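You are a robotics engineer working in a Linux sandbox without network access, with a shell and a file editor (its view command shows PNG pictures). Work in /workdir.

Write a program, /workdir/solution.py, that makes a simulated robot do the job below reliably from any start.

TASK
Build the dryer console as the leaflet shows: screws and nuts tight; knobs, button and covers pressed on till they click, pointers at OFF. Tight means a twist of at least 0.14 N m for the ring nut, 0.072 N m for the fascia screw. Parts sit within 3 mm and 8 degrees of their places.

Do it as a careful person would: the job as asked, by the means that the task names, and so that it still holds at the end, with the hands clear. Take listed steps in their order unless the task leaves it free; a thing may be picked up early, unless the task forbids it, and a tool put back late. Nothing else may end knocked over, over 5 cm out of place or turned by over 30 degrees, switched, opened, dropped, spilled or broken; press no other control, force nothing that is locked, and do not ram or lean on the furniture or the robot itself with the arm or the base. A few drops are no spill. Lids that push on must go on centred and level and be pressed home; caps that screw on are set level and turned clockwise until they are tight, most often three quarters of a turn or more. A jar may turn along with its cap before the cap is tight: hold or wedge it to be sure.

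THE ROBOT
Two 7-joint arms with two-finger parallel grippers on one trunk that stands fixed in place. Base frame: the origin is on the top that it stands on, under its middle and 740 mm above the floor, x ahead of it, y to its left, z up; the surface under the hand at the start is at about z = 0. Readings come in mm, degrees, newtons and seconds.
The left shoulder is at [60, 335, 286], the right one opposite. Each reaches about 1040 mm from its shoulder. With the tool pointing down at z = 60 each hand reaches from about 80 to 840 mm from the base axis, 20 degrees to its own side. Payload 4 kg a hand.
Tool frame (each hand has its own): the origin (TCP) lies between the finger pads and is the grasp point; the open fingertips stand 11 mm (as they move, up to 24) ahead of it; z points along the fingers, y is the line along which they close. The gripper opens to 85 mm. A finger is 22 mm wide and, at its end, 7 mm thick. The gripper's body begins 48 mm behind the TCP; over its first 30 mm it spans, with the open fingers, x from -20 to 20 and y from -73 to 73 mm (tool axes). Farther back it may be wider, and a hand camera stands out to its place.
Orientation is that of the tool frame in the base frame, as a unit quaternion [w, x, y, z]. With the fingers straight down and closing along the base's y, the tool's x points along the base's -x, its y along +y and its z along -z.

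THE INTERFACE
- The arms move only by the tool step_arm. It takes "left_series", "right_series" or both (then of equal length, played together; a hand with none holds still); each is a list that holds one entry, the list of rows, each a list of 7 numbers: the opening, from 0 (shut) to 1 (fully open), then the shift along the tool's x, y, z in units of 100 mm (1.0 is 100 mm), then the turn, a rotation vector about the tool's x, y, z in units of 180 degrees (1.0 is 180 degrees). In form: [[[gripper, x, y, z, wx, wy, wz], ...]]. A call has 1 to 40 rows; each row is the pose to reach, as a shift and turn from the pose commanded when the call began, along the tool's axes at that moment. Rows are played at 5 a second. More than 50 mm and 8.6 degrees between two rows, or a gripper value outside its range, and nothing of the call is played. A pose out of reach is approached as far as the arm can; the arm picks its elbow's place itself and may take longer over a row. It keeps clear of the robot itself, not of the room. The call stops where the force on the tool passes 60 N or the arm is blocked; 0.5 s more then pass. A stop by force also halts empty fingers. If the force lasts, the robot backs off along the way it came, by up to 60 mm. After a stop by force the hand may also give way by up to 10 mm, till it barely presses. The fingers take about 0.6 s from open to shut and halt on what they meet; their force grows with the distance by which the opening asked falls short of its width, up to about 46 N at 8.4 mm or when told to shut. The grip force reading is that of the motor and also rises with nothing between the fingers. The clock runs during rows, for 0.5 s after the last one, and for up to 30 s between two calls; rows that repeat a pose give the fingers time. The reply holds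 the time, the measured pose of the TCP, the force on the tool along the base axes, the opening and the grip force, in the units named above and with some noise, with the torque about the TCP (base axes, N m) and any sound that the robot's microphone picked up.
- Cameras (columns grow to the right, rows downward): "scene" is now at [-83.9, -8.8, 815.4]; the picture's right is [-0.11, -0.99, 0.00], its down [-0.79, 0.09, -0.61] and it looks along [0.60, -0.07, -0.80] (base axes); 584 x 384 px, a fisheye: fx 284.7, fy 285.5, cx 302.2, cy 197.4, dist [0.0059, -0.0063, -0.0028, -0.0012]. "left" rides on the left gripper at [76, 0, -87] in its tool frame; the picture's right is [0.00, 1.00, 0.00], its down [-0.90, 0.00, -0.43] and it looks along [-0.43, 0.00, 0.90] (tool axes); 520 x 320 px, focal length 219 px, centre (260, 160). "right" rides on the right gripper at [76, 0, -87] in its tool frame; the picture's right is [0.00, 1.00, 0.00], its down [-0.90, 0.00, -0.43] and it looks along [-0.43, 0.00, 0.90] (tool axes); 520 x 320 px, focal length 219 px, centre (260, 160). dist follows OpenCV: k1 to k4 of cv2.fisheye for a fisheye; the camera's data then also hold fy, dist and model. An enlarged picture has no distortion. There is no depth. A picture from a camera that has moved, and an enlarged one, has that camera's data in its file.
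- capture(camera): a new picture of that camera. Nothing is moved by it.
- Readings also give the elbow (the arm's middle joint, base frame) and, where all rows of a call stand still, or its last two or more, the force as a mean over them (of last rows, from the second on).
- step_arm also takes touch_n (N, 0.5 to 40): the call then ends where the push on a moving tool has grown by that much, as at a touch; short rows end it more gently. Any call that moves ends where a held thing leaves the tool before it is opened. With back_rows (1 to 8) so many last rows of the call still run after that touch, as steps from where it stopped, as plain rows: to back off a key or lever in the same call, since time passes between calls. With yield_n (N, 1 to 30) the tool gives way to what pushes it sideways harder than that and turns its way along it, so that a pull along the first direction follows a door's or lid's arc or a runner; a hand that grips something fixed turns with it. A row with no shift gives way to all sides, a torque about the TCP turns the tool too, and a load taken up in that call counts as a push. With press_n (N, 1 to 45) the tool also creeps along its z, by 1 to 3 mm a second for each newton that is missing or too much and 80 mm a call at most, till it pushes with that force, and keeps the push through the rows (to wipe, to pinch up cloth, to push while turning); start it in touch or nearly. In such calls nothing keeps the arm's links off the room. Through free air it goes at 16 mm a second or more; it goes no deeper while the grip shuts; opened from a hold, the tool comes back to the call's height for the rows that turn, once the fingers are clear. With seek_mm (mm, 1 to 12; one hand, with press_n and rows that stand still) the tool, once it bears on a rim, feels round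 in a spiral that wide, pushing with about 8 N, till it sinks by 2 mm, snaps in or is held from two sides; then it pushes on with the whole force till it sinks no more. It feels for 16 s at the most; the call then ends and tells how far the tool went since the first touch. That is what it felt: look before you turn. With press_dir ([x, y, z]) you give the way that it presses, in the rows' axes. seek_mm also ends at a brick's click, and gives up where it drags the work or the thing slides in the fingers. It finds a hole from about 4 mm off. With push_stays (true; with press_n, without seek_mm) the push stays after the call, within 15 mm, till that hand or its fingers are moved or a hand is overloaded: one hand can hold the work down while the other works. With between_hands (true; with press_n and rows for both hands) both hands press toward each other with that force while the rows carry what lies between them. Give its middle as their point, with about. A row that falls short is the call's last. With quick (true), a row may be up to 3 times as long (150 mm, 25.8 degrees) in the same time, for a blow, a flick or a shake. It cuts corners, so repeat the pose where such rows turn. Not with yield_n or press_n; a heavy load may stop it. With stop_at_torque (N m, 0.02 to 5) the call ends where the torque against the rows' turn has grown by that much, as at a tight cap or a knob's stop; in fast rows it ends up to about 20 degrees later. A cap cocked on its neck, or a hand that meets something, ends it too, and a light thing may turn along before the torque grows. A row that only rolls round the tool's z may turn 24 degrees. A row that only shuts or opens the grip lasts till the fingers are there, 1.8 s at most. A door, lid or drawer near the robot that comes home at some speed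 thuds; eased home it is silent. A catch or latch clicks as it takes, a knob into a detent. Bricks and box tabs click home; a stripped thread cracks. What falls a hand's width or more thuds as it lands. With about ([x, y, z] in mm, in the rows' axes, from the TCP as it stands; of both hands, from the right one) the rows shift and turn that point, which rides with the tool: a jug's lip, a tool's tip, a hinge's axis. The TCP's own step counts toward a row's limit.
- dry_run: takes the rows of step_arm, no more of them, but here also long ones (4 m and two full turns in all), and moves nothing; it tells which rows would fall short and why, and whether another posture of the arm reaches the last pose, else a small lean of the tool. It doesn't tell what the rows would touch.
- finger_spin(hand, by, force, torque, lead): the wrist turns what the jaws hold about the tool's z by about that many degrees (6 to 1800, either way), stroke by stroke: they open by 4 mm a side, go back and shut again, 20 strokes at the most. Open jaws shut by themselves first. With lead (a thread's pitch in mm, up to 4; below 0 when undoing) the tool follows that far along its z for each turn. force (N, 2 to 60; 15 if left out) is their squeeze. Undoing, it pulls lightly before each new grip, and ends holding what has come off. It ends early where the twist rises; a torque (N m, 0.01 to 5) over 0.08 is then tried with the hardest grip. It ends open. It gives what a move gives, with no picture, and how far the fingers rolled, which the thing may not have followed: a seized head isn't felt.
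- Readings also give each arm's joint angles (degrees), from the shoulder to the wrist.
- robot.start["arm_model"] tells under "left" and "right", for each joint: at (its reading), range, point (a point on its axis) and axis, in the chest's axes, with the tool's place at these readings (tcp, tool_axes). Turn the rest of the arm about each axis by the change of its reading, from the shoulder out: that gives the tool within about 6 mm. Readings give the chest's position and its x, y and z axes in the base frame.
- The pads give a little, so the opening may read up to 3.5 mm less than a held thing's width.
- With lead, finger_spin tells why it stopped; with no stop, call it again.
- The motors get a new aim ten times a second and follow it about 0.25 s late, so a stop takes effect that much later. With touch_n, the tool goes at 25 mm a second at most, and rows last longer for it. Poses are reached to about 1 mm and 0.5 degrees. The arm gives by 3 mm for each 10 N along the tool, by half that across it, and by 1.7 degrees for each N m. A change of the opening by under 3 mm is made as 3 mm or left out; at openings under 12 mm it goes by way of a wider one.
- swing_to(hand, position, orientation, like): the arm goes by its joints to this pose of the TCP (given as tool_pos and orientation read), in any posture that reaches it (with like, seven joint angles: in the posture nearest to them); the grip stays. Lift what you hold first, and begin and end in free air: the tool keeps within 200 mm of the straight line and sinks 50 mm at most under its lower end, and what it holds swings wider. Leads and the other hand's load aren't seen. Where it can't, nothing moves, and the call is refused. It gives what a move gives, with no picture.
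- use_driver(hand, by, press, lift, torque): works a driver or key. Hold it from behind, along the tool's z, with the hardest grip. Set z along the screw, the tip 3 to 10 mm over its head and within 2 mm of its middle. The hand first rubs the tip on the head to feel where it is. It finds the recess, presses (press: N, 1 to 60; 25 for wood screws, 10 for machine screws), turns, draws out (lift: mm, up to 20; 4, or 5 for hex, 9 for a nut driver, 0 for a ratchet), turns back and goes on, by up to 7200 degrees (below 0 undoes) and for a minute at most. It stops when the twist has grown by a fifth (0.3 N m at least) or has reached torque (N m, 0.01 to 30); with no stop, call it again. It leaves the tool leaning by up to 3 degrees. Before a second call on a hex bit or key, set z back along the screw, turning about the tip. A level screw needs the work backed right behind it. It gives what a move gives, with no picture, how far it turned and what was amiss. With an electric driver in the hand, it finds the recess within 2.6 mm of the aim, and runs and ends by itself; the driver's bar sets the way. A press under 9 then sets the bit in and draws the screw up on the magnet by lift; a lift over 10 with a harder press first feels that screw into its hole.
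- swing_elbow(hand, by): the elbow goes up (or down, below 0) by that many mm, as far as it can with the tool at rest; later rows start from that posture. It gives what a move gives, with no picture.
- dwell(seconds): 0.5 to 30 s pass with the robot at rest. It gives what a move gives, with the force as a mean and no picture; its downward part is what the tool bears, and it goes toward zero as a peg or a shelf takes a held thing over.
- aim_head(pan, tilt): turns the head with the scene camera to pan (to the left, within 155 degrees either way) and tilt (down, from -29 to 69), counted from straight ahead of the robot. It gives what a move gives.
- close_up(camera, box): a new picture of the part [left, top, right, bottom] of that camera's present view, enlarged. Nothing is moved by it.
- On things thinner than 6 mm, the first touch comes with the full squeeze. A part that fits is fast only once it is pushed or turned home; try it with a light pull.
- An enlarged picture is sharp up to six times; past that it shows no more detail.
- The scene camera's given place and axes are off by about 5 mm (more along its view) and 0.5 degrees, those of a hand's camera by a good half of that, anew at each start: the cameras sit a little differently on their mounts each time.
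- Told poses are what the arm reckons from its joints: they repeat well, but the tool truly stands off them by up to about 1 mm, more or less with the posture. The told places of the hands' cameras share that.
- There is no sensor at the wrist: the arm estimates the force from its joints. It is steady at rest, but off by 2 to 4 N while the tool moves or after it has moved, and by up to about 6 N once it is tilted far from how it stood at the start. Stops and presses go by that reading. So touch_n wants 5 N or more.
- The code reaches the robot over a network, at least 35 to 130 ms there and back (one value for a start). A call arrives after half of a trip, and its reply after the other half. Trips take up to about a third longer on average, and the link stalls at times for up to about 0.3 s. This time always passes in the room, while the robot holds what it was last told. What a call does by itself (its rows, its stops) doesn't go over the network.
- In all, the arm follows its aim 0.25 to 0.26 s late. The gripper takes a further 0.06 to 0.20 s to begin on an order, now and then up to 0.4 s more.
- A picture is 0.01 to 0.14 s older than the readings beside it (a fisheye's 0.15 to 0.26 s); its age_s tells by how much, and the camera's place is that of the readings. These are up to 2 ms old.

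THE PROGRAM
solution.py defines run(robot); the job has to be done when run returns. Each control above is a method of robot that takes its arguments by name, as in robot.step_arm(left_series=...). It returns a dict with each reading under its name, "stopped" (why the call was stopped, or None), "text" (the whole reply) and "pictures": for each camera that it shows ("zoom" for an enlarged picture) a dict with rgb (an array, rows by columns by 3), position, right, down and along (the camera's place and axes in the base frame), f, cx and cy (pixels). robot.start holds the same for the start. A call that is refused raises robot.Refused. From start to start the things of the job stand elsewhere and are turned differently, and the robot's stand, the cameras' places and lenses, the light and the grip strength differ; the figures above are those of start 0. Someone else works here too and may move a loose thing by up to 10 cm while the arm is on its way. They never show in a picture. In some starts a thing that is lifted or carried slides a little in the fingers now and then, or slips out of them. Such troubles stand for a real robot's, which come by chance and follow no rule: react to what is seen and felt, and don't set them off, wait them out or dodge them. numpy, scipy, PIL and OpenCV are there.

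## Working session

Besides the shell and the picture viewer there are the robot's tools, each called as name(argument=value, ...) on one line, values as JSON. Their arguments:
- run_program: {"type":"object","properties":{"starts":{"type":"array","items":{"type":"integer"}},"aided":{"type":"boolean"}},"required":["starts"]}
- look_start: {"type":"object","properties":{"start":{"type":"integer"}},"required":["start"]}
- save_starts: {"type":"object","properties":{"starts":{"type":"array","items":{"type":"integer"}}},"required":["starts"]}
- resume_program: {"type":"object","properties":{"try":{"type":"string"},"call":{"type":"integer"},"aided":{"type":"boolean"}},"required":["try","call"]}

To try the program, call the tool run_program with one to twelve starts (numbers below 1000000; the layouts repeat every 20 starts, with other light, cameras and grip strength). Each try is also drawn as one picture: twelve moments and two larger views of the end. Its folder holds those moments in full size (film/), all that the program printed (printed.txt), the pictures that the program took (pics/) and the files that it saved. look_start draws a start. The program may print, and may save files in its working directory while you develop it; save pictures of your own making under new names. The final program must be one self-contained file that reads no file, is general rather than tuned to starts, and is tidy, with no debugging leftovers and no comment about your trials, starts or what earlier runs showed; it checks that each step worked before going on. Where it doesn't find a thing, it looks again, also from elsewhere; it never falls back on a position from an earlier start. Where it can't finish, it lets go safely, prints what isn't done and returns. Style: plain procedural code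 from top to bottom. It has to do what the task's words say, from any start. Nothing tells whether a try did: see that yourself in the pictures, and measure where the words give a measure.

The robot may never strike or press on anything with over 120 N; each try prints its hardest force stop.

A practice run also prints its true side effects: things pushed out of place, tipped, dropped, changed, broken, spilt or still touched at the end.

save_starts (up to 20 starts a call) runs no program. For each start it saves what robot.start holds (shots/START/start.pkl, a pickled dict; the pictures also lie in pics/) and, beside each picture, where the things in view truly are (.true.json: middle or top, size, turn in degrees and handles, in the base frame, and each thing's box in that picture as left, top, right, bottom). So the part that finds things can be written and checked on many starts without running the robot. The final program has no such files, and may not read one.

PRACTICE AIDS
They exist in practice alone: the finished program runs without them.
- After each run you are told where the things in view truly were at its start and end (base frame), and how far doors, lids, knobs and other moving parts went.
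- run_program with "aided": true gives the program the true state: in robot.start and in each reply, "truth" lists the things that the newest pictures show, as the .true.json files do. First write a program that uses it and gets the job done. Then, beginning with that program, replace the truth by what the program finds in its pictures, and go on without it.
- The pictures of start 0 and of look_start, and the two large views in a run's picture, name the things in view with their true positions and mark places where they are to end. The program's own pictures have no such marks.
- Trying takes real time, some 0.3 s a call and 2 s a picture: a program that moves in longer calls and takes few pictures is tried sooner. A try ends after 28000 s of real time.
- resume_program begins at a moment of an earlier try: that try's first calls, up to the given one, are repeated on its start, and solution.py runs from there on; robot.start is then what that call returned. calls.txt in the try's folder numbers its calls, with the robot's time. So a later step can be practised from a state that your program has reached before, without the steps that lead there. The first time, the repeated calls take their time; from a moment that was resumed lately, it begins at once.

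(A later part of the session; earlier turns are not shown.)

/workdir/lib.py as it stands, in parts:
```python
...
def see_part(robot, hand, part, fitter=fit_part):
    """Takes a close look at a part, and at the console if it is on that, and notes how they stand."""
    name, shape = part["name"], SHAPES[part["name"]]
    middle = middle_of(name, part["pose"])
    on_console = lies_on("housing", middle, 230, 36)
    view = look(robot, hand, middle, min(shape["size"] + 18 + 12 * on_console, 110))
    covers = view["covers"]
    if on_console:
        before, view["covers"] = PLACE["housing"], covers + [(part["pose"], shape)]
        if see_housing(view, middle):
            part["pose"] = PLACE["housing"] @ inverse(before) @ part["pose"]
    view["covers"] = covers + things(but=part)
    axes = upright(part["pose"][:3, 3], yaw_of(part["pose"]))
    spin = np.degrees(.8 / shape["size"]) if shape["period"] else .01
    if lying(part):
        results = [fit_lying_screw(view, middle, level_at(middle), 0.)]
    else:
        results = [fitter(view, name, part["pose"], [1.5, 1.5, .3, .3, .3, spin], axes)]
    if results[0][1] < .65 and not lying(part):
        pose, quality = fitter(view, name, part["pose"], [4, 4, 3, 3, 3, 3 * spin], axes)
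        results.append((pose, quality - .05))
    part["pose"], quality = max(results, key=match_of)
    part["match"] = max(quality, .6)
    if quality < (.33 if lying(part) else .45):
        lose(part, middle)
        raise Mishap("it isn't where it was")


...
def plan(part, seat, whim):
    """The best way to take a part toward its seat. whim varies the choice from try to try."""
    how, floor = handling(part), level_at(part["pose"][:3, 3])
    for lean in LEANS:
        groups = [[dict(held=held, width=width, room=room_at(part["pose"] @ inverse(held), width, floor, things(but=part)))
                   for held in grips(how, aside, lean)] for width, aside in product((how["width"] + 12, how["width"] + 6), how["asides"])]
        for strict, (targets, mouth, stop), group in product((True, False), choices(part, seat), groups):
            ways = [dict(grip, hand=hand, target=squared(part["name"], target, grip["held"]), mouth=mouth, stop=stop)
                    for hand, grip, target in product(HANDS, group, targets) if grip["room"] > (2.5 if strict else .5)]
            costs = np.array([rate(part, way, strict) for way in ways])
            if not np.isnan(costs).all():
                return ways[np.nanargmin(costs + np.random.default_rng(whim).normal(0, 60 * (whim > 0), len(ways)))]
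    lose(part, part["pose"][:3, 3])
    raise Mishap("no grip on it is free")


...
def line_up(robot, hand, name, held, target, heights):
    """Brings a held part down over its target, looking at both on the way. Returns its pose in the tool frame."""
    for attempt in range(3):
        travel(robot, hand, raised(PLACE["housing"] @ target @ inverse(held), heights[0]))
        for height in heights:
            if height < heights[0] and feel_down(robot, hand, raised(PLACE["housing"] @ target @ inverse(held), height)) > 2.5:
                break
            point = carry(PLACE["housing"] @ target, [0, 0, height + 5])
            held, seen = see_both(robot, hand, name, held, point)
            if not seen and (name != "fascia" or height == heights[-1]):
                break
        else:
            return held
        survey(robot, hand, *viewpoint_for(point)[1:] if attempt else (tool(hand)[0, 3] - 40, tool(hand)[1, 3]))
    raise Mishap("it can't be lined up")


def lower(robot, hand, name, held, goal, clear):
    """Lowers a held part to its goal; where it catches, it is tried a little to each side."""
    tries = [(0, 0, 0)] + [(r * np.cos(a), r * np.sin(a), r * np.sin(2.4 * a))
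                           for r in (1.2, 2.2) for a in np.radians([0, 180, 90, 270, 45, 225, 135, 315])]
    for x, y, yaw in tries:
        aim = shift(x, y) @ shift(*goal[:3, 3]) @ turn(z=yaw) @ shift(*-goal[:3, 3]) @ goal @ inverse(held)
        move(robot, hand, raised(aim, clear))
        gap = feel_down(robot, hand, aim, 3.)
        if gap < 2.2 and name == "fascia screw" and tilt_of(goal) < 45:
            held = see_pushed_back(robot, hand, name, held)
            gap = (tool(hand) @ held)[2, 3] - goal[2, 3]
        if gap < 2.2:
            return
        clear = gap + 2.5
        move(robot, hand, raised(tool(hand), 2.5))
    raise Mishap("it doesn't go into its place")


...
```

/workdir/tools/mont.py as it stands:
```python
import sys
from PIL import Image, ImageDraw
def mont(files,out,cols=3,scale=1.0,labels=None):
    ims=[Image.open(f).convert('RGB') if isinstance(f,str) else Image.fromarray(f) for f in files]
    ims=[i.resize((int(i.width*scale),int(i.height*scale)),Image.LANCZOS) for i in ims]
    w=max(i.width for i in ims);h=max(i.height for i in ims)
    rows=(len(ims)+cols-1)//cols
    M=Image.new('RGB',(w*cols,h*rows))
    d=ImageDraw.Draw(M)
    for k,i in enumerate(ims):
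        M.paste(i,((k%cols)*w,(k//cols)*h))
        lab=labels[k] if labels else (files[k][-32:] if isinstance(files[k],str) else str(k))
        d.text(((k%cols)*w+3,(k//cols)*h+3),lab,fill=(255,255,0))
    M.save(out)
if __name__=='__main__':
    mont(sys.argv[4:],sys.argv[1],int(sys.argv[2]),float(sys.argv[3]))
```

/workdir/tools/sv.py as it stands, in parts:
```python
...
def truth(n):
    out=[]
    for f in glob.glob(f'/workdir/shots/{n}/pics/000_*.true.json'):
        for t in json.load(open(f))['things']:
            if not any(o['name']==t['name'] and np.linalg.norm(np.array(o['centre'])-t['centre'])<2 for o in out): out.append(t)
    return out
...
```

```bash
cd /workdir && cat src/d_vision.py src/e_search.py; cat tools/t9.py tools/ed.py tools/st.sh tools/vv.sh tools/sv.py
```

```text
# ---------------------------------------------------------------- pictures

def camera_pose(picture):
    u, _, v = np.linalg.svd(np.c_[picture["right"], picture["down"], picture["along"]])
    pose = shift(*picture["position"])
    pose[:3, :3] = u @ v
    return pose


def make_view(picture, hand):
    """A picture with the measured pose of its camera; covers lists what stands in the way."""
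    pose = camera_pose(picture) @ inverse(MOUNT[hand]["told"])
    return dict(rgb=picture["rgb"], f=picture["f"], centre=np.array([picture["cx"], picture["cy"]]), tool=pose,
                camera=pose @ MOUNT[hand]["true"], covers=[(pose, solid(gripper_blocks(opening(hand))))],
                image=cv2.GaussianBlur(np.sqrt(picture["rgb"].astype(np.float32) + 6) * 16, (0, 0), .8), fields={})


def snap(robot, hand, target, zoom):
    """A picture from a hand's camera, enlarged round a point in the room."""
    point = carry(inverse(tool(hand) @ MOUNT[hand]["true"]), target)
    size, half = MOUNT[hand]["size"], MOUNT[hand]["size"] / 2 / zoom
    middle = np.clip(point[:2] / max(point[2], 1) * MOUNT[hand]["f"] + size / 2, half, size - half)
    reply = robot.close_up(camera=hand, box=np.r_[middle - half, middle + half].round().tolist())
    return make_view(reply["pictures"]["zoom"], hand)


def panorama(robot, hand):
    """The camera's whole view at twice its size: four enlarged quarters, each given the whole view's exposure."""
    whole = robot.capture(camera=hand)["pictures"][hand]["rgb"].astype(np.float32)
    w, h = (MOUNT[hand]["size"] / 2).astype(int).tolist()
    rgb, tiles = np.zeros((4 * h, 4 * w, 3), np.uint8), []
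    for x, y in ((0, 0), (w, 0), (0, h), (w, h)):
        tiles.append(robot.close_up(camera=hand, box=[x, y, x + w, y + h])["pictures"]["zoom"])
        small, quarter = cv2.resize(tiles[-1]["rgb"], (w, h), interpolation=cv2.INTER_AREA), whole[y:y + h, x:x + w]
        unclipped = np.maximum(small, quarter).max(2) <= max(240, np.percentile(np.maximum(small, quarter), 30))
        gain = np.median((quarter[unclipped] + 1) / (small[unclipped] + 1.), axis=0)
        rgb[2 * y:2 * y + 2 * h, 2 * x:2 * x + 2 * w] = np.clip(tiles[-1]["rgb"] * gain, 0, 255)
    return make_view(dict(tiles[0], rgb=rgb), hand)


def project(view, points):
    seen = carry(inverse(view["camera"]), points)
    return seen[..., :2] / np.maximum(seen[..., 2:], 1) * view["f"] + view["centre"]


def sample(image, pixels, kind=cv2.INTER_LINEAR):
    return cv2.remap(image, (pixels - .5).astype(np.float32), None, kind)


def scale_at(view, pose):
    """Pixels for each mm."""
    return view["f"] / max(carry(inverse(view["camera"]), pose[:3, 3])[2], 60)


def hidden(points, eye, shape, inset=.4):
    ray = eye - points
    ray[abs(ray) < 1e-9] = 1e-9
    result = np.zeros(len(points), bool)
    for block in shape["blocks"]:
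        a, b = (np.array(block[0::2]) + inset - points) / ray, (np.array(block[1::2]) - inset - points) / ray
        result |= np.maximum(np.minimum(a, b).max(1), 0) < np.minimum(np.maximum(a, b).min(1), 1)
    for x, y, r, z0, z1 in shape["drums"]:
        span = np.sort(np.clip((np.array([z0 + inset, z1 - inset]) - points[:, 2:]) / ray[:, 2:], 0, 1))
        offset = points[:, :2] - [x, y]
        nearest = np.clip(-(offset * ray[:, :2]).sum(1) / (ray[:, :2] ** 2).sum(1), span[:, 0], span[:, 1])
        result |= (span[:, 1] > span[:, 0]) & (np.linalg.norm(offset + nearest[:, None] * ray[:, :2], axis=1) < r - inset)
    return result


def in_sight(view, points, border=5):
    pixels = project(view, points)
    result = (pixels > border).all(1) & (pixels < np.array(view["rgb"].shape[1::-1]) - border).all(1)
    for pose, shape in view["covers"]:
        back = inverse(pose @ shape["rest"])
        result &= ~hidden(carry(back, points), carry(back, view["camera"][:3, 3]), shape, -.3)
    return result


def outline(shape, eye):
    """The edges of a shape that face an eye, with the flanks of its drums."""
    edges = [shape["edges"]]
    for x, y, r, z0, z1 in shape["drums"]:
        spread = np.arccos(min(r / np.hypot(eye[0] - x, eye[1] - y), 1.))
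        for a in np.arctan2(eye[1] - y, eye[0] - x) + np.array([-spread, spread]):
            foot = np.array([x + r * np.cos(a), y + r * np.sin(a), 0])
            edges.append(line(foot + [0, 0, z0], foot + [0, 0, z1], min(2., r / 3), .6))
    edges = np.vstack(edges)
    return edges[~hidden(edges[:, :3], eye, shape)]


def visible_edges(view, shape, pose):
    """Points of the shape that the view shows, with their pixels and the edges' normals there."""
    edges = outline(shape, carry(inverse(pose @ shape["rest"]), view["camera"][:3, 3]))
    edges = np.c_[carry(shape["rest"], edges[:, :3]), edges[:, 3:] @ shape["rest"][:3, :3].T]
    edges = edges[in_sight(view, carry(pose, edges[:, :3]))]
    pixels = project(view, carry(pose, edges[:, :3]))
    along = project(view, carry(pose, edges[:, :3] + .1 * edges[:, 3:])) - pixels
    along /= np.linalg.norm(along, axis=1, keepdims=True) + 1e-12
    return edges[:, :3], pixels, along[:, ::-1] * [-1, 1]


def doubled(normals):
    return np.stack([normals[..., 0] ** 2 - normals[..., 1] ** 2, 2 * normals[..., 0] * normals[..., 1]], -1)


def edge_field(image):
    """Thin edges, each pixel a vector of up to unit length at twice the angle of the edge's normal."""
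    gx, gy = (cv2.Sobel(image, cv2.CV_32F, *order, scale=1 / 8) for order in ((1, 0), (0, 1)))
    field = np.dstack([(gx * gx - gy * gy).sum(2), 2 * (gx * gy).sum(2)])
    power = np.linalg.norm(field, axis=2) + 1e-6
    angle = np.arctan2(field[..., 1], field[..., 0]) / 2
    grid, normal = np.dstack(np.indices(power.shape)[::-1]) + .5, np.dstack([np.cos(angle), np.sin(angle)])
    crest = (power >= sample(power, grid + normal)) & (power > sample(power, grid - normal))
    return field * (crest * np.clip((np.sqrt(power) - 1.5) / 4, 0, 1) / power)[..., None].astype(np.float32)


def spread(field, blur):
    return cv2.GaussianBlur(field, (0, 0), blur) * np.float32(2.5 * blur)


def field_of(view, blur):
    fields = view["fields"]
    if 0 not in fields:
        fields[0] = edge_field(view["image"])
    if blur not in fields:
        fields[blur] = spread(fields[0], blur)
    return fields[blur]


# ---------------------------------------------------------------- fitting shapes to pictures

def match(view, shape, pose):
    """The share of a shape's visible edges that the picture bears out, 0 to 1; those across the others must agree too."""
    _, pixels, normals = visible_edges(view, shape, pose)
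    if len(pixels) < 15:
        return 0.
    blur = float(np.clip(np.round(.4 * scale_at(view, pose), 1), 1., 2.))
    directions = doubled(normals)
    agreement = np.clip((sample(field_of(view, blur), pixels[None])[0] * directions).sum(1), 0, 1)
    alike = directions[::4] @ directions.T
    across = agreement[alike[(alike > .9).sum(1).argmax()] < .5]
    return float(min(agreement.mean(), 1.7 * across.sum() / max(len(across), 6)))


def explore(sights, pose, sigma, count=900, blurs=(1., .6, .4)):
    """The best of many poses that are drawn round the given one, sigma being their spread."""
    best, width = np.zeros(6), np.array(sigma, float)
    for blur_mm in blurs:
        trials = best + np.vstack([np.zeros(6), RANDOM.normal(size=(count, 6)) * width])
        turns = Rotation.from_rotvec(trials[:, 3:], degrees=True).as_matrix()
        score = -.002 * ((trials / sigma) ** 2).sum(1)
        for view, shape in sights:
            points, _, normals = visible_edges(view, shape, pose @ as_pose(best))
            if len(points) < 15:
                continue
            chosen = RANDOM.permutation(len(points))[:250]
            pixels = project(view, carry(pose, points[chosen] @ turns.transpose(0, 2, 1) + trials[:, None, :3]))
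            blur = float(max(1., np.round(blur_mm * scale_at(view, pose @ shift(*points.mean(0))))))
            agreement = (sample(field_of(view, blur), pixels) * doubled(normals[chosen])).sum(2)
            score += np.clip(agreement, -.3, 1).mean(1) / len(sights)
        best, width, count = trials[score.argmax()], width * .35, 900
    return pose @ as_pose(best)


def nearest_edges(view, pixels, normals, reach):
    """How far along each normal the picture has an edge, and how sure that is."""
    steps = np.arange(-np.ceil(reach) - 1, np.ceil(reach) + 1.1, .5)
    across = pixels[:, None] + steps[:, None] * normals[:, None]
    profile = sum(sample(view["image"], across + side * normals[:, None, ::-1] * [1, -1], cv2.INTER_CUBIC)
                  for side in (-1.5, 0, 1.5)) / 3
    slope = np.linalg.norm(profile[:, 2:] - profile[:, :-2], axis=2)
    before, here, after = slope[:, :-2], slope[:, 1:-1], slope[:, 2:]
    peaks = here * ((here >= after) & (here > before))
    index = np.arange(len(pixels)), (np.sqrt(peaks) * np.exp(-(steps[2:-2] / reach) ** 2)).argmax(1)
    bend = np.minimum(before[index] - 2 * here[index] + after[index], -1e-6)
    return steps[2:-2][index[1]] + np.clip(.25 * (before - after)[index] / bend, -.5, .5), np.clip((peaks[index] - 2) / 6, 0, 1)


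def refine(sights, pose, prior, sigma, reaches=(1.2, .8, .5, .5), noise=.3):
    """Least squares on the edges of (view, shape) pairs, with a pull toward the prior pose."""
    nudges = [as_pose(.01 * row) for row in np.eye(6)]
    for reach in reaches:
        slopes, errors, weights, limits = [np.zeros((0, 6))], [[]], [[]], [[]]
        for view, shape in sights:
            points, pixels, normals = visible_edges(view, shape, pose)
            if len(points) < 8:
                continue
            scale = scale_at(view, pose @ shift(*points.mean(0)))
            reach_px = max(reach * scale, 1.5)
            offsets, sure = nearest_edges(view, pixels, normals, reach_px)
            moved = [((project(view, carry(pose @ nudge, points)) - pixels) * normals).sum(1) for nudge in nudges]
            slopes.append(np.transpose(moved) / .01 / scale)
            errors.append(offsets / scale)
            weights.append(sure / noise ** 2)
            limits.append(np.full(len(points), .35 * reach_px / scale))
        slopes, errors, weights, limits = map(np.concatenate, (slopes, errors, weights, limits))
        pull, drift, change = np.array(sigma, float) ** -2, as_vector(inverse(prior) @ pose), np.zeros(6)
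        for _ in range(6):
            trust = weights / (1 + ((errors - slopes @ change) / limits) ** 2)
            change = np.linalg.solve(slopes.T @ (slopes * trust[:, None]) + np.diag(pull), slopes.T @ (trust * errors) - pull * drift)
        pose = pose @ as_pose(change)
    return pose


def fit(view, shape, prior, sigma, axes=None):
    """The pose of a shape that stands near the prior one, and how well it matches; sigma is along and about the axes."""
    axes = prior if axes is None else axes
    offset = inverse(axes) @ prior
    sights = [(view, shape | dict(rest=offset @ shape["rest"]))]
    blurs = (1., .6, .4) if max(sigma[:3]) < 3.5 else (2.5, 1.5, 1., .6, .4)
    pose = refine(sights, explore(sights, axes, sigma, 300 * len(blurs), blurs), axes, sigma)
    return pose @ offset, match(*sights[0], pose)


def match_of(result):
    return result[1]


def finger_sight(robot, hand, width, zoom):
    """A picture of the fingertips, and their outline in the frame of the camera as it is told."""
    width = set_grip(robot, hand, width, 2) if abs(width - opening(hand)) > 1 else opening(hand)
    view = snap(robot, hand, carry(tool(hand), [0, 0, tip_length(width) - 8]), zoom)
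    view.update(camera=np.eye(4), covers=[])
    edges, back = finger_shape(width)["edges"], inverse(MOUNT[hand]["told"])
    return view, make_shape([np.c_[carry(back, edges[:, :3]), edges[:, 3:] @ back[:3, :3].T]])


def fit_fingers(sights):
    """The error in a camera's mounting, and how well the fingers' outline then matches."""
    results = []
    for depth in (-7, 0, 7):
        error = explore(sights, shift(z=depth), [2.5, 2.5, 3.5, .01, .01, .01], 6000, (.5, .3, .2))
        error = refine(sights, error, np.eye(4), [2, 2, 4, .3, .3, .3], (.6, .5, .3, .2, .2), .1)
        results.append((error, min(match(view, shape, error) for view, shape in sights)))
    return max(results, key=match_of)


def mount_as_told(robot, hand):
    picture = robot.start["pictures"][hand]
    told = inverse(tool(hand)) @ camera_pose(picture)
    told[:3, :3] = (turn(y=-25.5) @ turn(z=90))[:3, :3]
    MOUNT[hand] = dict(told=told, true=told, f=picture["f"], size=np.array(picture["rgb"].shape[1::-1], float))


def calibrate(robot, hand):
    """Measures how the camera sits on its hand, from the outline of the hand's own fingers."""
    for attempt in range(4):
        error, quality = fit_fingers([finger_sight(robot, hand, 85, 2.6), finger_sight(robot, hand, 30, 5.)])
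        if quality > .55:
            MOUNT[hand]["true"] = MOUNT[hand]["told"] @ inverse(error)
            return
        move(robot, hand, shift(x=40) @ tool(hand) @ turn(z=20))
    raise Trouble(f"the {hand} camera doesn't show its fingers")




# ---------------------------------------------------------------- finding things

# Bounds on red over green, blue over green, and brightness over that of the whole picture.
COLOURS = {"white": (.9, 1.22, .78, 1.08, 1.05, 9), "blue": (0, .97, 1.12, 9, 0, 9), "green": (0, .95, 0, .86, 0, 9),
           "orange": (1.2, 1.9, 0, .78, .7, 9), "red": (1.7, 99, .5, 1.3, 0, 9), "dark": (.85, 1.28, .76, 1.2, 0, .85),
           "grey": (.88, 1.22, .78, 1.12, .65, 9), "cream": (.97, 1.26, .7, .97, .9, 9)}


def coloured(rgb, colour, light=None):
    r, g, b = np.moveaxis(rgb.astype(np.float32) + 1, -1, 0)
    low, high = COLOURS[colour][0::2], COLOURS[colour][1::2]
    values = [r / g, b / g] + ([(r + g + b) / 3 / light] if light else [])
    return np.all([(value > lo) & (value < hi) for value, lo, hi in zip(values, low, high)], axis=0)


def light_of(view):
    return float(np.median(view["rgb"][:int(.6 * len(view["rgb"]))], axis=(0, 1)).mean())


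def colour_share(view, shape, pose, light=None):
    dabs = carry(pose, shape["dabs"])
    shown = in_sight(view, dabs)
    right = coloured(sample(view["rgb"], project(view, dabs)[None]), shape["colour"], light)[0] & shown
    return right.sum() / max(shown.sum() if shape["size"] > 100 else len(dabs), 1)


def on_plane(view, pixels, z):
    rays = np.c_[(np.array(pixels, float) - view["centre"]) / view["f"], np.ones(len(pixels))] @ view["camera"][:3, :3].T
    eye = view["camera"][:3, 3]
    return eye + rays * ((z - eye[2]) / np.minimum(rays[:, 2], -.2))[:, None]


def from_above(view, z, cell):
    """What the view shows of the level z, as a map: its points, colours and edges, and where it is seen."""
    key = z, cell, len(view["covers"])
    if key not in view["fields"]:
        h, w = view["rgb"].shape[:2]
        corners = on_plane(view, [(0, 0), (w, 0), (0, h), (w, h)], z)[:, :2]
        low, high = np.maximum(corners.min(0), WORK_AREA[0]), np.minimum(corners.max(0), WORK_AREA[1])
< truncated lines 297-305 >
...rgb"], pixels), field, seen > 0
    return view["fields"][key]


def stamp(points, values, cell, radius):
    """Points with their values, laid into a square kernel."""
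    kernel = np.zeros((2 * radius + 1, 2 * radius + 1), np.float32)
    column, row = (np.round(points[:, :2] / cell).astype(int) + radius).T
    np.add.at(kernel, (row, column), values / len(points))
    return kernel


def candidates(view, shape, foot, count):
    """The level poses at which a shape's edges and colour best fit the view."""
    cell = shape["cell"]
    points, rgb, field, seen = from_above(view, foot + shape["face"], cell)
    edges = shape["edges"][(abs(shape["edges"][:, 2] - shape["face"]) < 3) & (abs(shape["edges"][:, 5]) < .5)]
    radius = int(shape["size"] / cell) + 3
    paint = (coloured(rgb, shape["colour"], light_of(view)) & seen).astype(np.float32) if shape["colour"] else None
    if paint is not None and cv2.blur(paint, (7, 7)).max() < .4:
        return []
    best, best_yaw = np.full(points.shape[:2], -1., np.float32), np.zeros(points.shape[:2])
    for yaw in np.arange(0, max(shape["period"], 1), np.degrees(1.6 * cell / shape["size"])) if shape["period"] else [0.]:
        places, normals = carry(turn(z=yaw), edges[:, :3]), -doubled(carry(turn(z=yaw), edges[:, 3:]))
        score = sum(cv2.filter2D(field[..., i], -1, stamp(places, normals[:, i], cell, radius), borderType=cv2.BORDER_CONSTANT)
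                    for i in (0, 1))
        if paint is not None:
            dabs = stamp(carry(turn(z=yaw), shape["dabs"]), np.ones(len(shape["dabs"])), cell, radius)
            score *= .2 + .8 * cv2.filter2D(paint, -1, dabs, borderType=cv2.BORDER_CONSTANT)
        best_yaw[score > best] = yaw
        best = np.maximum(best, score)
    poses = []
    while len(poses) < count and best.max() > .12:
        row, column = np.unravel_index(best.argmax(), best.shape)
        poses.append(upright([*points[row, column, :2], foot], 90 + wrap(best_yaw[row, column] - 90, shape["period"] or 1)))
        cv2.circle(best, (int(column), int(row)), int(min(shape["size"] / 2, 12) / cell), -1., -1)
    return poses


def tab_share(view, name, pose):
    """How much of a switch's brass key tab shows where the pose puts it."""
    dabs = np.array([(x, TAB_Y[name] + y, 16.3) for x in (-4, 0, 4) for y in (0, 1.5)])
    shown = ~hidden(dabs, carry(inverse(pose), view["camera"][:3, 3]), SHAPES[name]) & in_sight(view, carry(pose, dabs))
    r, g, b = sample(view["rgb"], project(view, carry(pose, dabs))[None])[0].T + 1.
    return float(np.where(shown, (b < .55 * g) & (r > g) & (r < 1.8 * g), .35).mean())


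def pointer_angle(view, pose):
    """The angle from a knob's y to the white bar on its top."""
    angles, radii = np.meshgrid(np.radians(np.arange(360.)), np.arange(5, 12.5, .5))
    spots = np.dstack([-radii * np.sin(angles), radii * np.cos(angles), 26 + 0 * radii])
    light = np.median(sample(view["image"], project(view, carry(pose, spots))).sum(2), axis=0)
    near = abs(wrap(np.arange(360.) - light.argmax())) < 25
    weights = np.maximum(light - (light.max() + np.median(light)) / 2, 0) * near
    return np.degrees(np.angle(weights @ np.exp(1j * angles[0])))


def fit_part(view, name, prior, sigma, axes=None):
    """Like fit, with the part's tab or pointer turned to where the picture shows it."""
    pose, quality = fit(view, SHAPES[name], prior, sigma, axes)
    if name in TAB_Y:
        turns = np.arange(0, 360, SHAPES[name]["period"])
        pose = max((pose @ turn(z=yaw) for yaw in turns), key=lambda turned: tab_share(view, name, turned))
    if name == "control knob":
        pose = pose @ turn(z=pointer_angle(view, pose))
    return pose, quality


def search(view, name, foot, count=5):
    """All upright things of a name that the view shows, as (pose, match) and the best first."""
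    shape, found = SHAPES[name], []
    for guess in candidates(view, shape, foot, count):
        turns = (0, 180) if name in KEYED and shape["size"] > 100 else (0,)
        pose, quality = max((fit_part(view, name, guess @ turn(z=yaw), shape["play"]) for yaw in turns), key=match_of)
        if quality > .45 and (not shape["colour"] or colour_share(view, shape, pose, light_of(view)) > .5):
            found.append((pose, quality))
    return sorted(found, key=match_of, reverse=True)


def search_leaflet(view):
    """The leaflet's stand, found by the left corner of its white foot; the outermost fit comes first."""
    points, rgb, _, seen = from_above(view, 5., 2.5)
    paper = (rgb[..., 2] > 1.35 * np.median(rgb[..., 2][seen])) & seen
    _, labels, stats, _ = cv2.connectedComponentsWithStats(cv2.morphologyEx(paper.astype(np.uint8), cv2.MORPH_OPEN, np.ones((2, 2))))
    found = []
    for label in 1 + np.argsort(-stats[1:, cv2.CC_STAT_AREA])[:5]:
        spots = points[labels == label]
        corner = spots[(spots @ [1, .6, 0]).argmax()] * [1, 1, 0]
        for yaw in range(70, 111, 10):
            found.append(fit(view, SHAPES["leaflet"], upright(corner, yaw), [4, 4, .5, .3, .1, 4]))
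    return sorted((result for result in found if result[1] > .75), key=lambda result: -result[0][:3, 3] @ [1, .6, 0])


def specks(view, count):
    """The places where something of a screw's size stands out from what is round it."""
    points, rgb, _, seen = from_above(view, TRAY_Z, 1.)
    ground = cv2.medianBlur(rgb, 21)
    bare = seen & (ground[..., 0] > .9 * ground[..., 1]) & (ground.mean(2) > .4 * light_of(view))
    contrast = np.linalg.norm(np.sqrt(rgb.astype(np.float32)) - np.sqrt(ground.astype(np.float32)), axis=2)
    contrast = cv2.GaussianBlur(contrast * cv2.erode(bare.astype(np.uint8), np.ones((3, 3))), (0, 0), 2.5)
    steps = ring(13, 0, step=3.)[:13, :2].round().astype(int)
    lines = [np.minimum(np.roll(contrast, step, (0, 1)), np.roll(contrast, -step, (0, 1))) for step in steps]
    score = contrast - 1.3 * np.max(lines, axis=0)
    places = []
    while len(places) < count and score.max() > .5:
        row, column = np.unravel_index(score.argmax(), score.shape)
        places.append(points[row, column])
        cv2.circle(score, (int(column), int(row)), 9, 0., -1)
    return places


def screw_outline(view, pose, z, cell, radius):
    """A map round a screw's middle of the distance from its outline, as the camera throws that on the level z."""
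    mask, middle = np.zeros((2 * radius + 1, 2 * radius + 1), np.uint8), carry(pose, [0, 0, 8])[:2]
    for rings in (((1.6, 0), (2.4, 1.3), (2.4, 10.7)), ((4.45, 10.7), (4.45, 13.7), (3.5, 14.8))):
        points = np.vstack([ring(r, height, step=1.)[:, :3] for r, height in rings])
        spots = (on_plane(view, project(view, carry(pose, points)), z)[:, :2] - middle) / cell + radius
        cv2.fillConvexPoly(mask, cv2.convexHull(np.round(spots * 16).astype(np.int32)), 1, shift=4)
    distance = cv2.distanceTransform(1 - mask, cv2.DIST_L2, 5) - cv2.distanceTransform(mask, cv2.DIST_L2, 5)
    return cv2.GaussianBlur(distance + .5, (0, 0), 1) * cell


def fit_lying_screw(view, point, level, doubt):
    """The pose and match of a screw that lies near a point. Metal that goes on past its ends counts against it by doubt."""
    cell, radius, z = .3, 45, level + 3.7
    x, y = np.meshgrid(*(middle + np.arange(-120, 121) * cell for middle in point[:2]))
    points = np.dstack([x, y, np.full_like(x, z)])
    blur = max(.7, .6 * cell * scale_at(view, shift(*point)))
    logs = np.log(sample(cv2.GaussianBlur(view["rgb"].astype(np.float32), (0, 0), blur), project(view, points)) + 12)
    light, tint = logs.mean(2), cv2.GaussianBlur(logs[..., 0] - logs[..., 2], (0, 0), 1)
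    ground = np.median(tint[60:-60, 60:-60])
    glint = np.minimum(cv2.morphologyEx(light, cv2.MORPH_TOPHAT, np.ones((15, 15))), light - np.median(light[60:-60, 60:-60]))
    signs = [(cv2.morphologyEx(light, cv2.MORPH_GRADIENT, np.ones((3, 3))) - .08) / .25, (ground - tint - .1) / .1, (glint - .12) / .15]
    metal = (np.clip(np.max(signs, axis=0), 0, 1) * (tint > min(-.15, ground - .2)) * (tint < max(.45, ground - .1))).astype(np.float32)
    field, results = spread(edge_field(logs * 40), .8), []
    for yaw in range(0, 360, 6):
        distance = screw_outline(view, upright([*point[:2], level], yaw) @ shift(x=-4) @ LYING_SCREW, z, cell, radius)
        inside, outside, rim = distance < 0, (distance > .8) & (distance < 3.5), abs(distance) < .2
        normals = np.dstack(np.gradient(distance)[::-1])
        normals = doubled(normals / (np.linalg.norm(normals, axis=2, keepdims=True) + 1e-9)) * rim[..., None] / rim.sum()
        score = sum(cv2.matchTemplate(image[25:-25, 25:-25], kernel.astype(np.float32), cv2.TM_CCORR)
                    for image, kernel in ((metal, inside / inside.sum() - outside / outside.sum()), (field, 1.5 * normals)))
        score -= np.hypot(x - point[0], y - point[1])[radius + 25:-radius - 25, radius + 25:-radius - 25] / (300 if doubt else 60)
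        row, column = np.add(np.unravel_index(score.argmax(), score.shape), radius + 25)
        results.append((upright([*points[row, column, :2], level], yaw), score.max()))
    pose, score = max(results, key=match_of)
    beyond = carry(pose, list(product(np.r_[-20:-10, 11:21], (-1.5, 0, 1.5), [3.7])))
    score -= doubt * (sample(metal, (beyond[None, :, :2] - points[0, 0, :2]) / cell + .5) * in_sight(view, beyond)).mean()
    return pose @ shift(x=-4) @ LYING_SCREW, float(.63 * score)
import sys,time; sys.path.insert(0,'/workdir/tools')
from sv import *
np.set_printoptions(precision=1,suppress=True,linewidth=170)
s=pickle.load(open(glob.glob(f'/workdir/runs/{sys.argv[1]}*/s00.pkl')[0],'rb'))
PLACE.update(s['PLACE']); LOOSE[:]=s['LOOSE']; WANTED.update(s['WANTED'])
only=sys.argv[2:] 
for name,seat in STEPS:
    parts=[p for p in LOOSE if p['name']==name and p['match']>.55]
    if not parts: print(name,'MISSING'); add_to_housing(name,seat); continue
    part=max(parts,key=promise)
    for i in range(4):
        t=time.time()
        try: w=plan(part,seat,0)
        except Mishap as e: print(name,e,time.time()-t); break
        pl=PLACE['housing']@w['target']@inverse(w['held'])
        if not only or any(o in name for o in only): print(name,w['hand'],w['width'],hand_terms(w['hand'],part['pose']@inverse(w['held'])).round(),'->',as_vector(w['target']).round(),hand_terms(w['hand'],pl).round(),f'slack {slack(w["hand"],pl):.0f} {time.time()-t:.1f}s', w['held'][:3,3])
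        part['pose']=raised(PLACE['housing']@w['target'],w['stop'])
        if is_on(part,seat): break
    forget(part); add_to_housing(name,seat)
def sub(p,*pairs):
    s=open('/workdir/src/'+p).read()
    for a,b in pairs:
        assert a in s,(p,a)
        s=s.replace(a,b)
    open('/workdir/src/'+p,'w').write(s)
def block(p,a,b,new):
    s=open('/workdir/src/'+p).read(); i=s.index(a); j=s.index(b,i+1) if b else len(s)
    open('/workdir/src/'+p,'w').write(s[:i]+new+s[j:])
#!/bin/bash
# st.sh run from-pattern to-pattern [width]
/workdir/tools/lg.sh $1 450 | sed -n "/$2/,/$3/p" | grep -v SURVEY | sed -E 's/(left|right) hand out of reach, approached as far as the arm can/OOR/; s/ t=[0-9.]+//; s/\(1 is at the shoulder\)//; s/fascia screw/screw/; s/<(bring|install)//; s/STOP stopped in row [0-9]* \([a-z]* hand\):/STOP/' | cut -c1-${4:-150}
#!/bin/bash
# vv.sh run cols scale [numbers...] : montage of overlays
d=$(ls -d /workdir/runs/$1*|head -1); c=$2; s=$3; shift 3; rm -f /workdir/view/a.png; cd $d
if [ $# = 0 ]; then f=$(ls v*.jpg); else f=""; for n in "$@"; do f="$f $(printf v%03d.jpg $n)"; done; fi
python3 /workdir/tools/mont.py /workdir/view/a.png $c $s $f 2>&1 | tail -1
import sys,pickle,glob,json
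sys.path.insert(0,'/workdir'); sys.path.insert(0,'/workdir/tools')
import numpy as np, cv2
from mont import mont
def load(n):
    return pickle.load(open(glob.glob(f'/workdir/runs/0[01][09]_start{n}/survey.pkl')[0],'rb'))
def truth(n):
    out=[]
    for f in glob.glob(f'/workdir/shots/{n}/pics/000_*.true.json'):
        for t in json.load(open(f))['things']:
            if not any(o['name']==t['name'] and np.linalg.norm(np.array(o['centre'])-t['centre'])<2 for o in out): out.append(t)
    return out
import lib
from lib import *
def revive(v):
    v['image']=cv2.GaussianBlur(np.sqrt(v["rgb"].astype(np.float32) + 6) * 16, (0, 0), .8); v['fields']={}
    return v
def draw(view,items,scale=1):
    im=cv2.resize(view['rgb'],None,fx=scale,fy=scale,interpolation=cv2.INTER_CUBIC).copy()
    for shape,pose,col in items:
        _,px,_=visible_edges(view,shape,pose)
        for p in px: cv2.circle(im,tuple(int(x) for x in ((p*scale-.5)*16).round()),10,col,-1,cv2.LINE_AA,4)
    return im
def crop(view,im,point,half,scale=1,out=None):
    p=project(view,np.array(point,float))*scale
    c=cv2.getRectSubPix(im,(int(2*half*scale),int(2*half*scale)),(float(p[0]),float(p[1])))
    return c if out is None else cv2.resize(c,(out,out),interpolation=cv2.INTER_CUBIC)
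```

```bash
cd /workdir/runs && for d in 025_* 027_*; do echo "$d: $(grep -E '^== step|MISHAP' $d/log.txt | awk '/== step/{s=$3} /MISHAP/{sub(/!! MISHAP /,""); printf "[%s %s] ", s, $0}' | sed "s/it doesn't go into its place/NOGO/g; s/it isn't where it was/GONE/g; s/it can't be lined up/LINE/g; s/no grip on it is free/NOGRIP/g" | cut -c1-330) $(grep -o 't=[0-9.]* rt=[0-9]*' $d/log.txt | tail -1)"; done; ls | tr '\n' ' '; cat ../tools/lg.sh; cat ../tools/mv.py
```

```text
025_start0: [7 the left hand didn't get there] [7 GONE] [7 GONE] [7 the left hand didn't get there] [7 the left hand didn't get there] [7 the left hand didn't get there] [7 the left hand didn't get there] [7 the left hand didn't get there] [7 the left hand didn't get there] [7 the left hand didn't get there] [7 the left hand didn't get ther t=366.4 rt=856
025_start1: [8 the left hand didn't get there] [13 LINE]  t=1223.7 rt=4420
025_start2:  t=1035.7 rt=3614
025_start3: [8 GONE] [8 GONE] [8 GONE] [16 the fingers came down on something] [16 the fingers came down on something] [16 the fingers came down on something] [16 the fingers came down on something] [16 the fingers came down on something] [16 the fingers came down on something] [16 the fingers came down on something] [16 the fingers came do t=1235.5 rt=4208
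025_start4: [1 GONE] [8 GONE] [8 GONE] [8 the fingers didn't close on it] [8 GONE] [8 the fingers didn't close on it] [8 GONE] [8 GONE]  t=655.7 rt=1491
025_start5: [0 GONE] [8 GONE] [14 LINE]  t=1256.7 rt=3934
025_start6: [5 GONE] [8 the fingers didn't close on it] [8 the fingers didn't close on it] [8 the fingers didn't close on it] [8 the fingers didn't close on it] [8 the fingers didn't close on it] [8 the fingers didn't close on it] [8 the fingers didn't close on it] [8 the fingers didn't close on it] [8 the fingers didn't close on it] [8 GON t=746.2 rt=1654
025_start7: [15 its pose isn't clear]  t=1109.0 rt=4722
027_start0: [2 NOGO]  t=1209.7 rt=4432
027_start10: [0 GONE] [8 LINE] [8 LINE] [8 LINE] [8 LINE] [8 LINE] [8 LINE] [8 LINE] [8 LINE] [8 LINE] [8 LINE] [8 LINE] [8 LINE]  t=2015.3 rt=5325
027_start11:  t=1065.9 rt=4108
027_start12: [8 NOGRIP] [8 NOGRIP] [8 NOGRIP] [8 NOGRIP] [8 NOGRIP] [8 NOGRIP] [8 NOGRIP] [8 NOGRIP] [8 NOGRIP] [8 NOGRIP] [8 NOGRIP] [8 NOGRIP]  t=892.2 rt=2361
027_start13: [4 NOGO] [4 GONE]  t=457.9 rt=1158
027_start14:  t=1026.6 rt=4012
027_start15: [0 GONE] [7 GONE] [7 LINE] [7 LINE] [7 GONE] [7 LINE] [7 LINE] [7 NOGRIP] [7 LINE] [7 NOGRIP] [7 NOGRIP] [7 NOGRIP] [7 GONE]  t=1179.6 rt=3095
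027_start3:  t=584.2 rt=1982
027_start4:  t=1123.8 rt=4820
027_start6: [8 NOGO] [8 NOGRIP] [8 the fingers came down on something] [8 the fingers came down on something] [8 NOGRIP] [8 the fingers came down on something] [8 the fingers came down on something] [8 NOGRIP] [8 GONE] [8 NOGRIP] [8 NOGRIP]  t=755.8 rt=2263
027_start8: [8 NOGO]  t=1228.5 rt=5004
027_start9:  t=1132.7 rt=4840
002_start0 003_start0 004_start0 005_start0 006_start0 008_start0 008_start17 008_start9 009_start0 009_start1 009_start2 009_start3 009_start4 009_start5 009_start6 009_start7 009_start8 009_start9 010_start10 010_start11 010_start12 010_start13 010_start14 010_start15 010_start16 010_start17 010_start18 010_start19 011_start0 012_start0 013_start0 014_start0 015_start0 016_start0 017_start0 018_start0 019_start0 020_start0 021_start0 022_start0 023_start0 024_start0 024_start1 024_start2 024_start3 025_start0 025_start1 025_start2 025_start3 025_start4 025_start5 025_start6 025_start7 026_start0 027_start0 027_start10 027_start11 027_start12 027_start13 027_start14 027_start15 027_start3 027_start4 027_start6 027_start8 027_start9 #!/bin/bash
# lg.sh run  : short log
sed -E 's/ rt=[0-9]+//; s/ j \[[^]]*\]//; s/step_arm //; s/ +/ /g; s/\[ /[/g; s/\. / /g; s/\.\]/]/g; s/\{.touch_n.: [0-9]+\}/T/; s/([0-9]), /\1 /g' $(ls -d /workdir/runs/$1*|head -1)/log.txt | sed -E 's/STOP stopped in row [0-9]* \([a-z]* hand\): the force on the tool changed by as much as was asked[^:]*(heard|$)/TOUCH \1/' | cut -c1-${2:-190}
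import sys; sys.path.insert(0,'/workdir/tools')
from sv import *
np.set_printoptions(precision=2,suppress=True,linewidth=170)
def moves(d):
    f=open(d+'/moves.pkl','rb'); out=[]
    while True:
        try: out.append(pickle.load(f))
        except EOFError: return out
def P(r,h):
    READINGS.update(r); return tool(h)
def table(pat):
  rows=[]
  for d in sorted(glob.glob(f'/workdir/runs/{pat}*')):
    cmd={};meas={};prevcmd={}
    for n,name,h,k,r in moves(d):
        if name in('close_up','capture'): continue
        m=P(r,h)
        if name=='step_arm' and h in cmd and not r['stopped'] and 'out of reach' not in r['text']:
            rel=as_pose(np.array(k[h+'_series'][0][-1][1:])*[100,100,100,180,180,180])
            c=cmd[h]@rel; goal=meas[h]@rel
            rows.append(dict(d=d,n=n,h=h,step=c[:3,3]-cmd[h][:3,3],e0=meas[h][:3,3]-cmd[h][:3,3],e=m[:3,3]-c[:3,3],eg=m[:3,3]-goal[:3,3],rows=len(k[h+'_series'][0]),T='touch_n' in k,z=m[2,3],F=r[h+'_force']))
            cmd[h]=c
        else: cmd[h]=m
        meas[h]=m
  return rows
if __name__=='__main__':
    rows=table(sys.argv[1])
    for r in rows[60:100]: print(r['n'],r['h'][0],r['rows'],'T' if r['T'] else ' ',r['step'].round(1),'e',r['e'].round(1),'eg',r['eg'].round(1))
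    for nm,f in (('long',lambda r:np.linalg.norm(r['step'][:2])>30),('vert',lambda r:np.linalg.norm(r['step'][:2])<5 and abs(r['step'][2])>8 and not r['T']),('vertT',lambda r:np.linalg.norm(r['step'][:2])<5 and abs(r['step'][2])>8 and r['T']),('small',lambda r:0<np.linalg.norm(r['step'])<5)):
        s=[r for r in rows if f(r)]
        print(nm,len(s),'e',np.std([r['e'] for r in s],0),'eg',np.std([r['eg'] for r in s],0), 'mean eg',np.mean([r['eg'] for r in s],0))
    print([r['stopped'] for n,name,h,k,r in moves('/workdir/runs/025_start0') if r['stopped']][0])
```

```bash
cd /workdir && tools/st.sh 027_start12 "== step 8" "XXX" 170 | head -30; echo; tools/st.sh 027_start15 "== step 7" "XXX" 170 | grep -E "plan|speck|MISHAP" | head -40
```

```text
== step 8 screw call 204
!! MISHAP no grip on it is free
205 back_off<back_off r 1 [571.2 -426.9 115.1] F [-0.6 0.3 0.2] w 18.2 0.0 
206 travel<survey l 12 [351.3 137.8 310.6] F [-0.4 -1.1 -0.1] w 85.1 0.0 
 fit v061 post q=0.20 [446.8 185.4 4 0 0 -0 ] d [-2.2 2.1 0 0 0 -0 ] W
 speck v061 [449 183 4] q=-0.03 [471.4 186.5 5.7 8 -75.7 10.2]
 fit v062 post q=0.15 [528.4 202 4 0 -0 0 ] d [-15.6 3.6 -0 0 -0 0 ] W
 speck v062 [544 198 4] q=0.41 [532.3 198 5.7 107.9 -5.7 138 ]
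 fit v063 post q=0.24 [385 134.3 4 0 0 -0 ] d [-4 -0 0 0 0 -0] W
 speck v063 [389 134 4] q=0.63 [392.1 135.9 5.7 35.6 -70 45.6]
!! MISHAP no grip on it is free
215 back_off<back_off r 1 [571.4 -426.9 114.8] F [-0.7 0.3 0.3] w 18.2 0.0 
216 travel<survey l 1 [351.8 135.8 310.4] F [-0.4 -1.1 -0.6] w 85.1 0.0 
 fit v064 post q=0.24 [445.7 184 4 0 0 -0 ] d [-2.3 0.8 0 0 0 -0 ] W
 speck v064 [448 183 4] q=-0.07 [469.8 186.3 5.7 8 -75.7 10.2]
 fit v065 post q=0.21 [388.8 132.7 4 -0 0 0 ] d [-0.2 -0.5 -0 -0 0 0 ] W
 speck v065 [389 133 4] q=0.66 [392.4 137.7 5.7 35.6 -70 45.6]
!! MISHAP no grip on it is free
224 back_off<back_off r 1 [571.3 -427.0 114.8] F [-0.6 0.3 0.3] w 18.2 0.0 
225 travel<survey l 1 [353.5 137.7 309.5] F [-0.9 -2.5 -1.2] w 85.1 0.1 
 fit v066 post q=0.20 [447.4 185.5 4 -0 0 0 ] d [-0.6 2.3 -0 -0 0 0 ] W
 speck v066 [448 183 4] q=-0.05 [469.2 186 5.7 8 -75.7 10.2]
 fit v067 post q=0.19 [387.5 129.2 4 0 0 0 ] d [-1.5 -4 -0 0 0 0 ] W
 speck v067 [389 133 4] q=0.64 [392.1 137.4 5.7 35.6 -70 45.6]
!! MISHAP no grip on it is free
233 back_off<back_off r 1 [571.6 -427.0 116.1] F [-1.5 0.6 0.5] w 18.2 0.0 
234 travel<survey l 1 [351.5 138.0 310.7] F [-0.2 -1.9 -0.9] w 85.1 0.0 
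 fit v068 post q=0.23 [446.5 185.3 4 0 0 0 ] d [-2.5 1.7 -0 0 0 0 ] W
 speck v068 [449 184 4] q=-0.05 [471.7 186.5 5.7 8 -75.7 10.2]
 fit v069 post q=0.13 [528.7 194.8 4 0 0 -0 ] d [-15.3 -3.9 -0 0 0 -0 ] W

 plan right w 20.7 hand [483 188 29 216 -0 0] target [-212 0 28 0 0 140] 0.1s
 speck v049 [474 182 8] q=0.67 [466.8 177 5.7 -95 -25.5 -121.7]
 plan right w 20.7 hand [484 187 29 210 -0 0] target [-212 0 28 0 0 140] 0.0s
!! MISHAP it isn't where it was
 speck v054 [569 -55 4] q=0.19 [563.7 -52.6 1.7 -62.7 -56.4 -80.2]
 speck v055 [569 -310 4] q=0.27 [586.4 -307.1 1.7 4 -75.9 5.1]
 speck v056 [567 -301 4] q=0.24 [586.5 -307.1 1.7 4 -75.9 5.1]
 speck v057 [593 -63 4] q=0.30 [592.8 -84.5 1.7 -51.2 -63.2 -65.5]
 speck v058 [477 -456 4] q=0.32 [471 -460.4 5.7 -107.9 -5.7 -138 ]
 speck v059 [568 -46 4] q=0.22 [566.3 -37.1 1.7 51.2 -63.2 65.5]
 speck v060 [150 -477 4] q=0.20 [143.4 -492.8 1.7 -77.5 -44.7 -99.2]
 speck v061 [595 -318 4] q=0.08 [591.6 -327.6 1.7 -55 -61.1 -70.5]
 speck v062 [161 -816 4] q=0.27 [150.4 -812.1 1.7 81.1 -41.3 103.8]
 speck v063 [623 -295 4] q=0.10 [622.3 -277.7 1.7 66.4 -53.8 85 ]
 speck v064 [595 -292 4] q=0.36 [580.3 -295.3 1.7 110.8 -0 141.8]
 speck v065 [597 -336 4] q=0.26 [599.9 -323.1 1.7 55 -61.1 70.5]
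 plan right w 20.7 hand [295 107 25 282 0 0] target [-212 0 28 0 0 180] 0.0s
 speck v066 [292 117 4] q=0.67 [291.6 123.2 1.7 66.4 -53.8 85 ]
 plan right w 20.7 hand [296 105 25 282 0 0] target [-212 0 28 0 0 180] 0.0s
!! MISHAP it can't be lined up
 speck v070 [468 253 4] q=0.23 [477.3 250 5.7 0 -76 0 ]
 speck v071 [260 396 4] q=0.17 [269.8 404.4 1.7 19.9 -74.1 25.4]
 speck v072 [537 252 4] q=0.28 [533.7 251.3 5.7 107.9 -5.7 138 ]
 speck v073 [292 119 4] q=0.77 [291 125.5 1.7 66.4 -53.8 85 ]
 speck v074 [544 107 4] q=0.53 [533.2 96.5 5.7 110.8 -0 141.8]
 speck v075 [546 251 4] q=0.25 [533.7 251.2 5.7 107.9 -5.7 138 ]
 speck v076 [282 321 4] q=0.06 [283.5 328.5 1.7 -47.3 -65.2 -60.6]
 speck v077 [526 199 4] q=0.43 [525 187.8 5.7 -84.7 -37.7 -108.4]
 speck v078 [293 110 4] q=0.73 [291.1 125.5 1.7 66.4 -53.8 85 ]
 speck v079 [520 191 4] q=0.45 [525 187.9 5.7 -84.7 -37.7 -108.4]
 speck v080 [538 243 4] q=0.15 [533.8 250.1 5.7 107.9 -5.7 138 ]
 speck v081 [399 233 4] q=0.21 [402.2 223.3 5.7 -88.2 -33.9 -112.9]
 plan right w 20.7 hand [295 107 25 282 0 0] target [-212 0 28 0 0 150] 0.0s
 speck v082 [293 117 4] q=0.63 [291.8 124 1.7 70.1 -51 89.8]
 plan right w 20.7 hand [298 106 25 288 0 0] target [-212 0 28 0 0 150] 0.0s
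!! MISHAP it can't be lined up
 speck v086 [468 253 4] q=-0.00 [490.8 253.1 5.7 0 -76 0 ]
 speck v087 [261 397 4] q=0.10 [254.3 404.1 1.7 88.2 -33.9 112.9]
 speck v088 [542 251 4] q=0.17 [531.8 250.2 5.7 110.8 -0 141.8]
 speck v089 [293 114 4] q=0.72 [290 123.3 1.7 70.1 -51 89.8]
```

```bash
cd /workdir && cat > tools/t10.py <<'E'
import sys; sys.path.insert(0,'/workdir/tools')
from sv import *
for n in range(20):
    T=truth(n)
    h=[t for t in T if 'housing' in t['name']]
    print(n,[ (np.round(t['centre']).tolist(), t.get('turn_deg',t.get('turn'))) for t in h],[(np.round(t['centre']).tolist(), t.get('turn_deg',t.get('turn'))) for t in T if 'screw' in t['name'] and 'driver' not in t['name']])
print([t for t in truth(12) if 'screw' in t['name']], set(t['name'] for t in truth(12)))
E
python3 tools/t10.py
```

```text
0 [([508.0, -134.0, 17.0], None)] [([304.0, 197.0, 4.0], None)]
1 [([502.0, -161.0, 17.0], None)] [([322.0, 61.0, 4.0], None)]
2 [([460.0, -232.0, 17.0], None)] []
3 [([455.0, -302.0, 17.0], None)] [([424.0, 76.0, 8.0], None)]
4 [([470.0, -258.0, 17.0], None)] [([475.0, 95.0, 8.0], None)]
5 [([530.0, -212.0, 17.0], None)] [([477.0, 83.0, 8.0], None)]
6 [([503.0, -254.0, 17.0], None)] [([415.0, -43.0, 4.0], None)]
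7 [([466.0, -126.0, 17.0], None)] []
8 [([498.0, -133.0, 17.0], None)] [([383.0, 98.0, 4.0], None)]
9 [([464.0, -285.0, 17.0], None)] [([259.0, -34.0, 4.0], None)]
10 [([468.0, -112.0, 17.0], None)] []
11 [([469.0, -152.0, 17.0], None)] []
12 [([536.0, -218.0, 17.0], None)] []
13 [([530.0, -250.0, 17.0], None)] []
14 [([505.0, -261.0, 17.0], None)] []
15 [([474.0, -169.0, 17.0], None)] [([474.0, 181.0, 8.0], None)]
16 [([449.0, -144.0, 17.0], None)] [([291.0, 87.0, 4.0], None)]
17 [([471.0, -171.0, 17.0], None)] [([361.0, 202.0, 4.0], None)]
18 [([500.0, -158.0, 17.0], None)] [([383.0, 84.0, 4.0], None)]
19 [([473.0, -119.0, 17.0], None)] [([444.0, 245.0, 8.0], None)]
[] {'ring nut', 'buzzer', 'timer switch', 'console housing', 'time display', 'start switch', 'console fascia', 'end cover', 'start button', 'control knob', 'signal switch', 'heat switch'}
```

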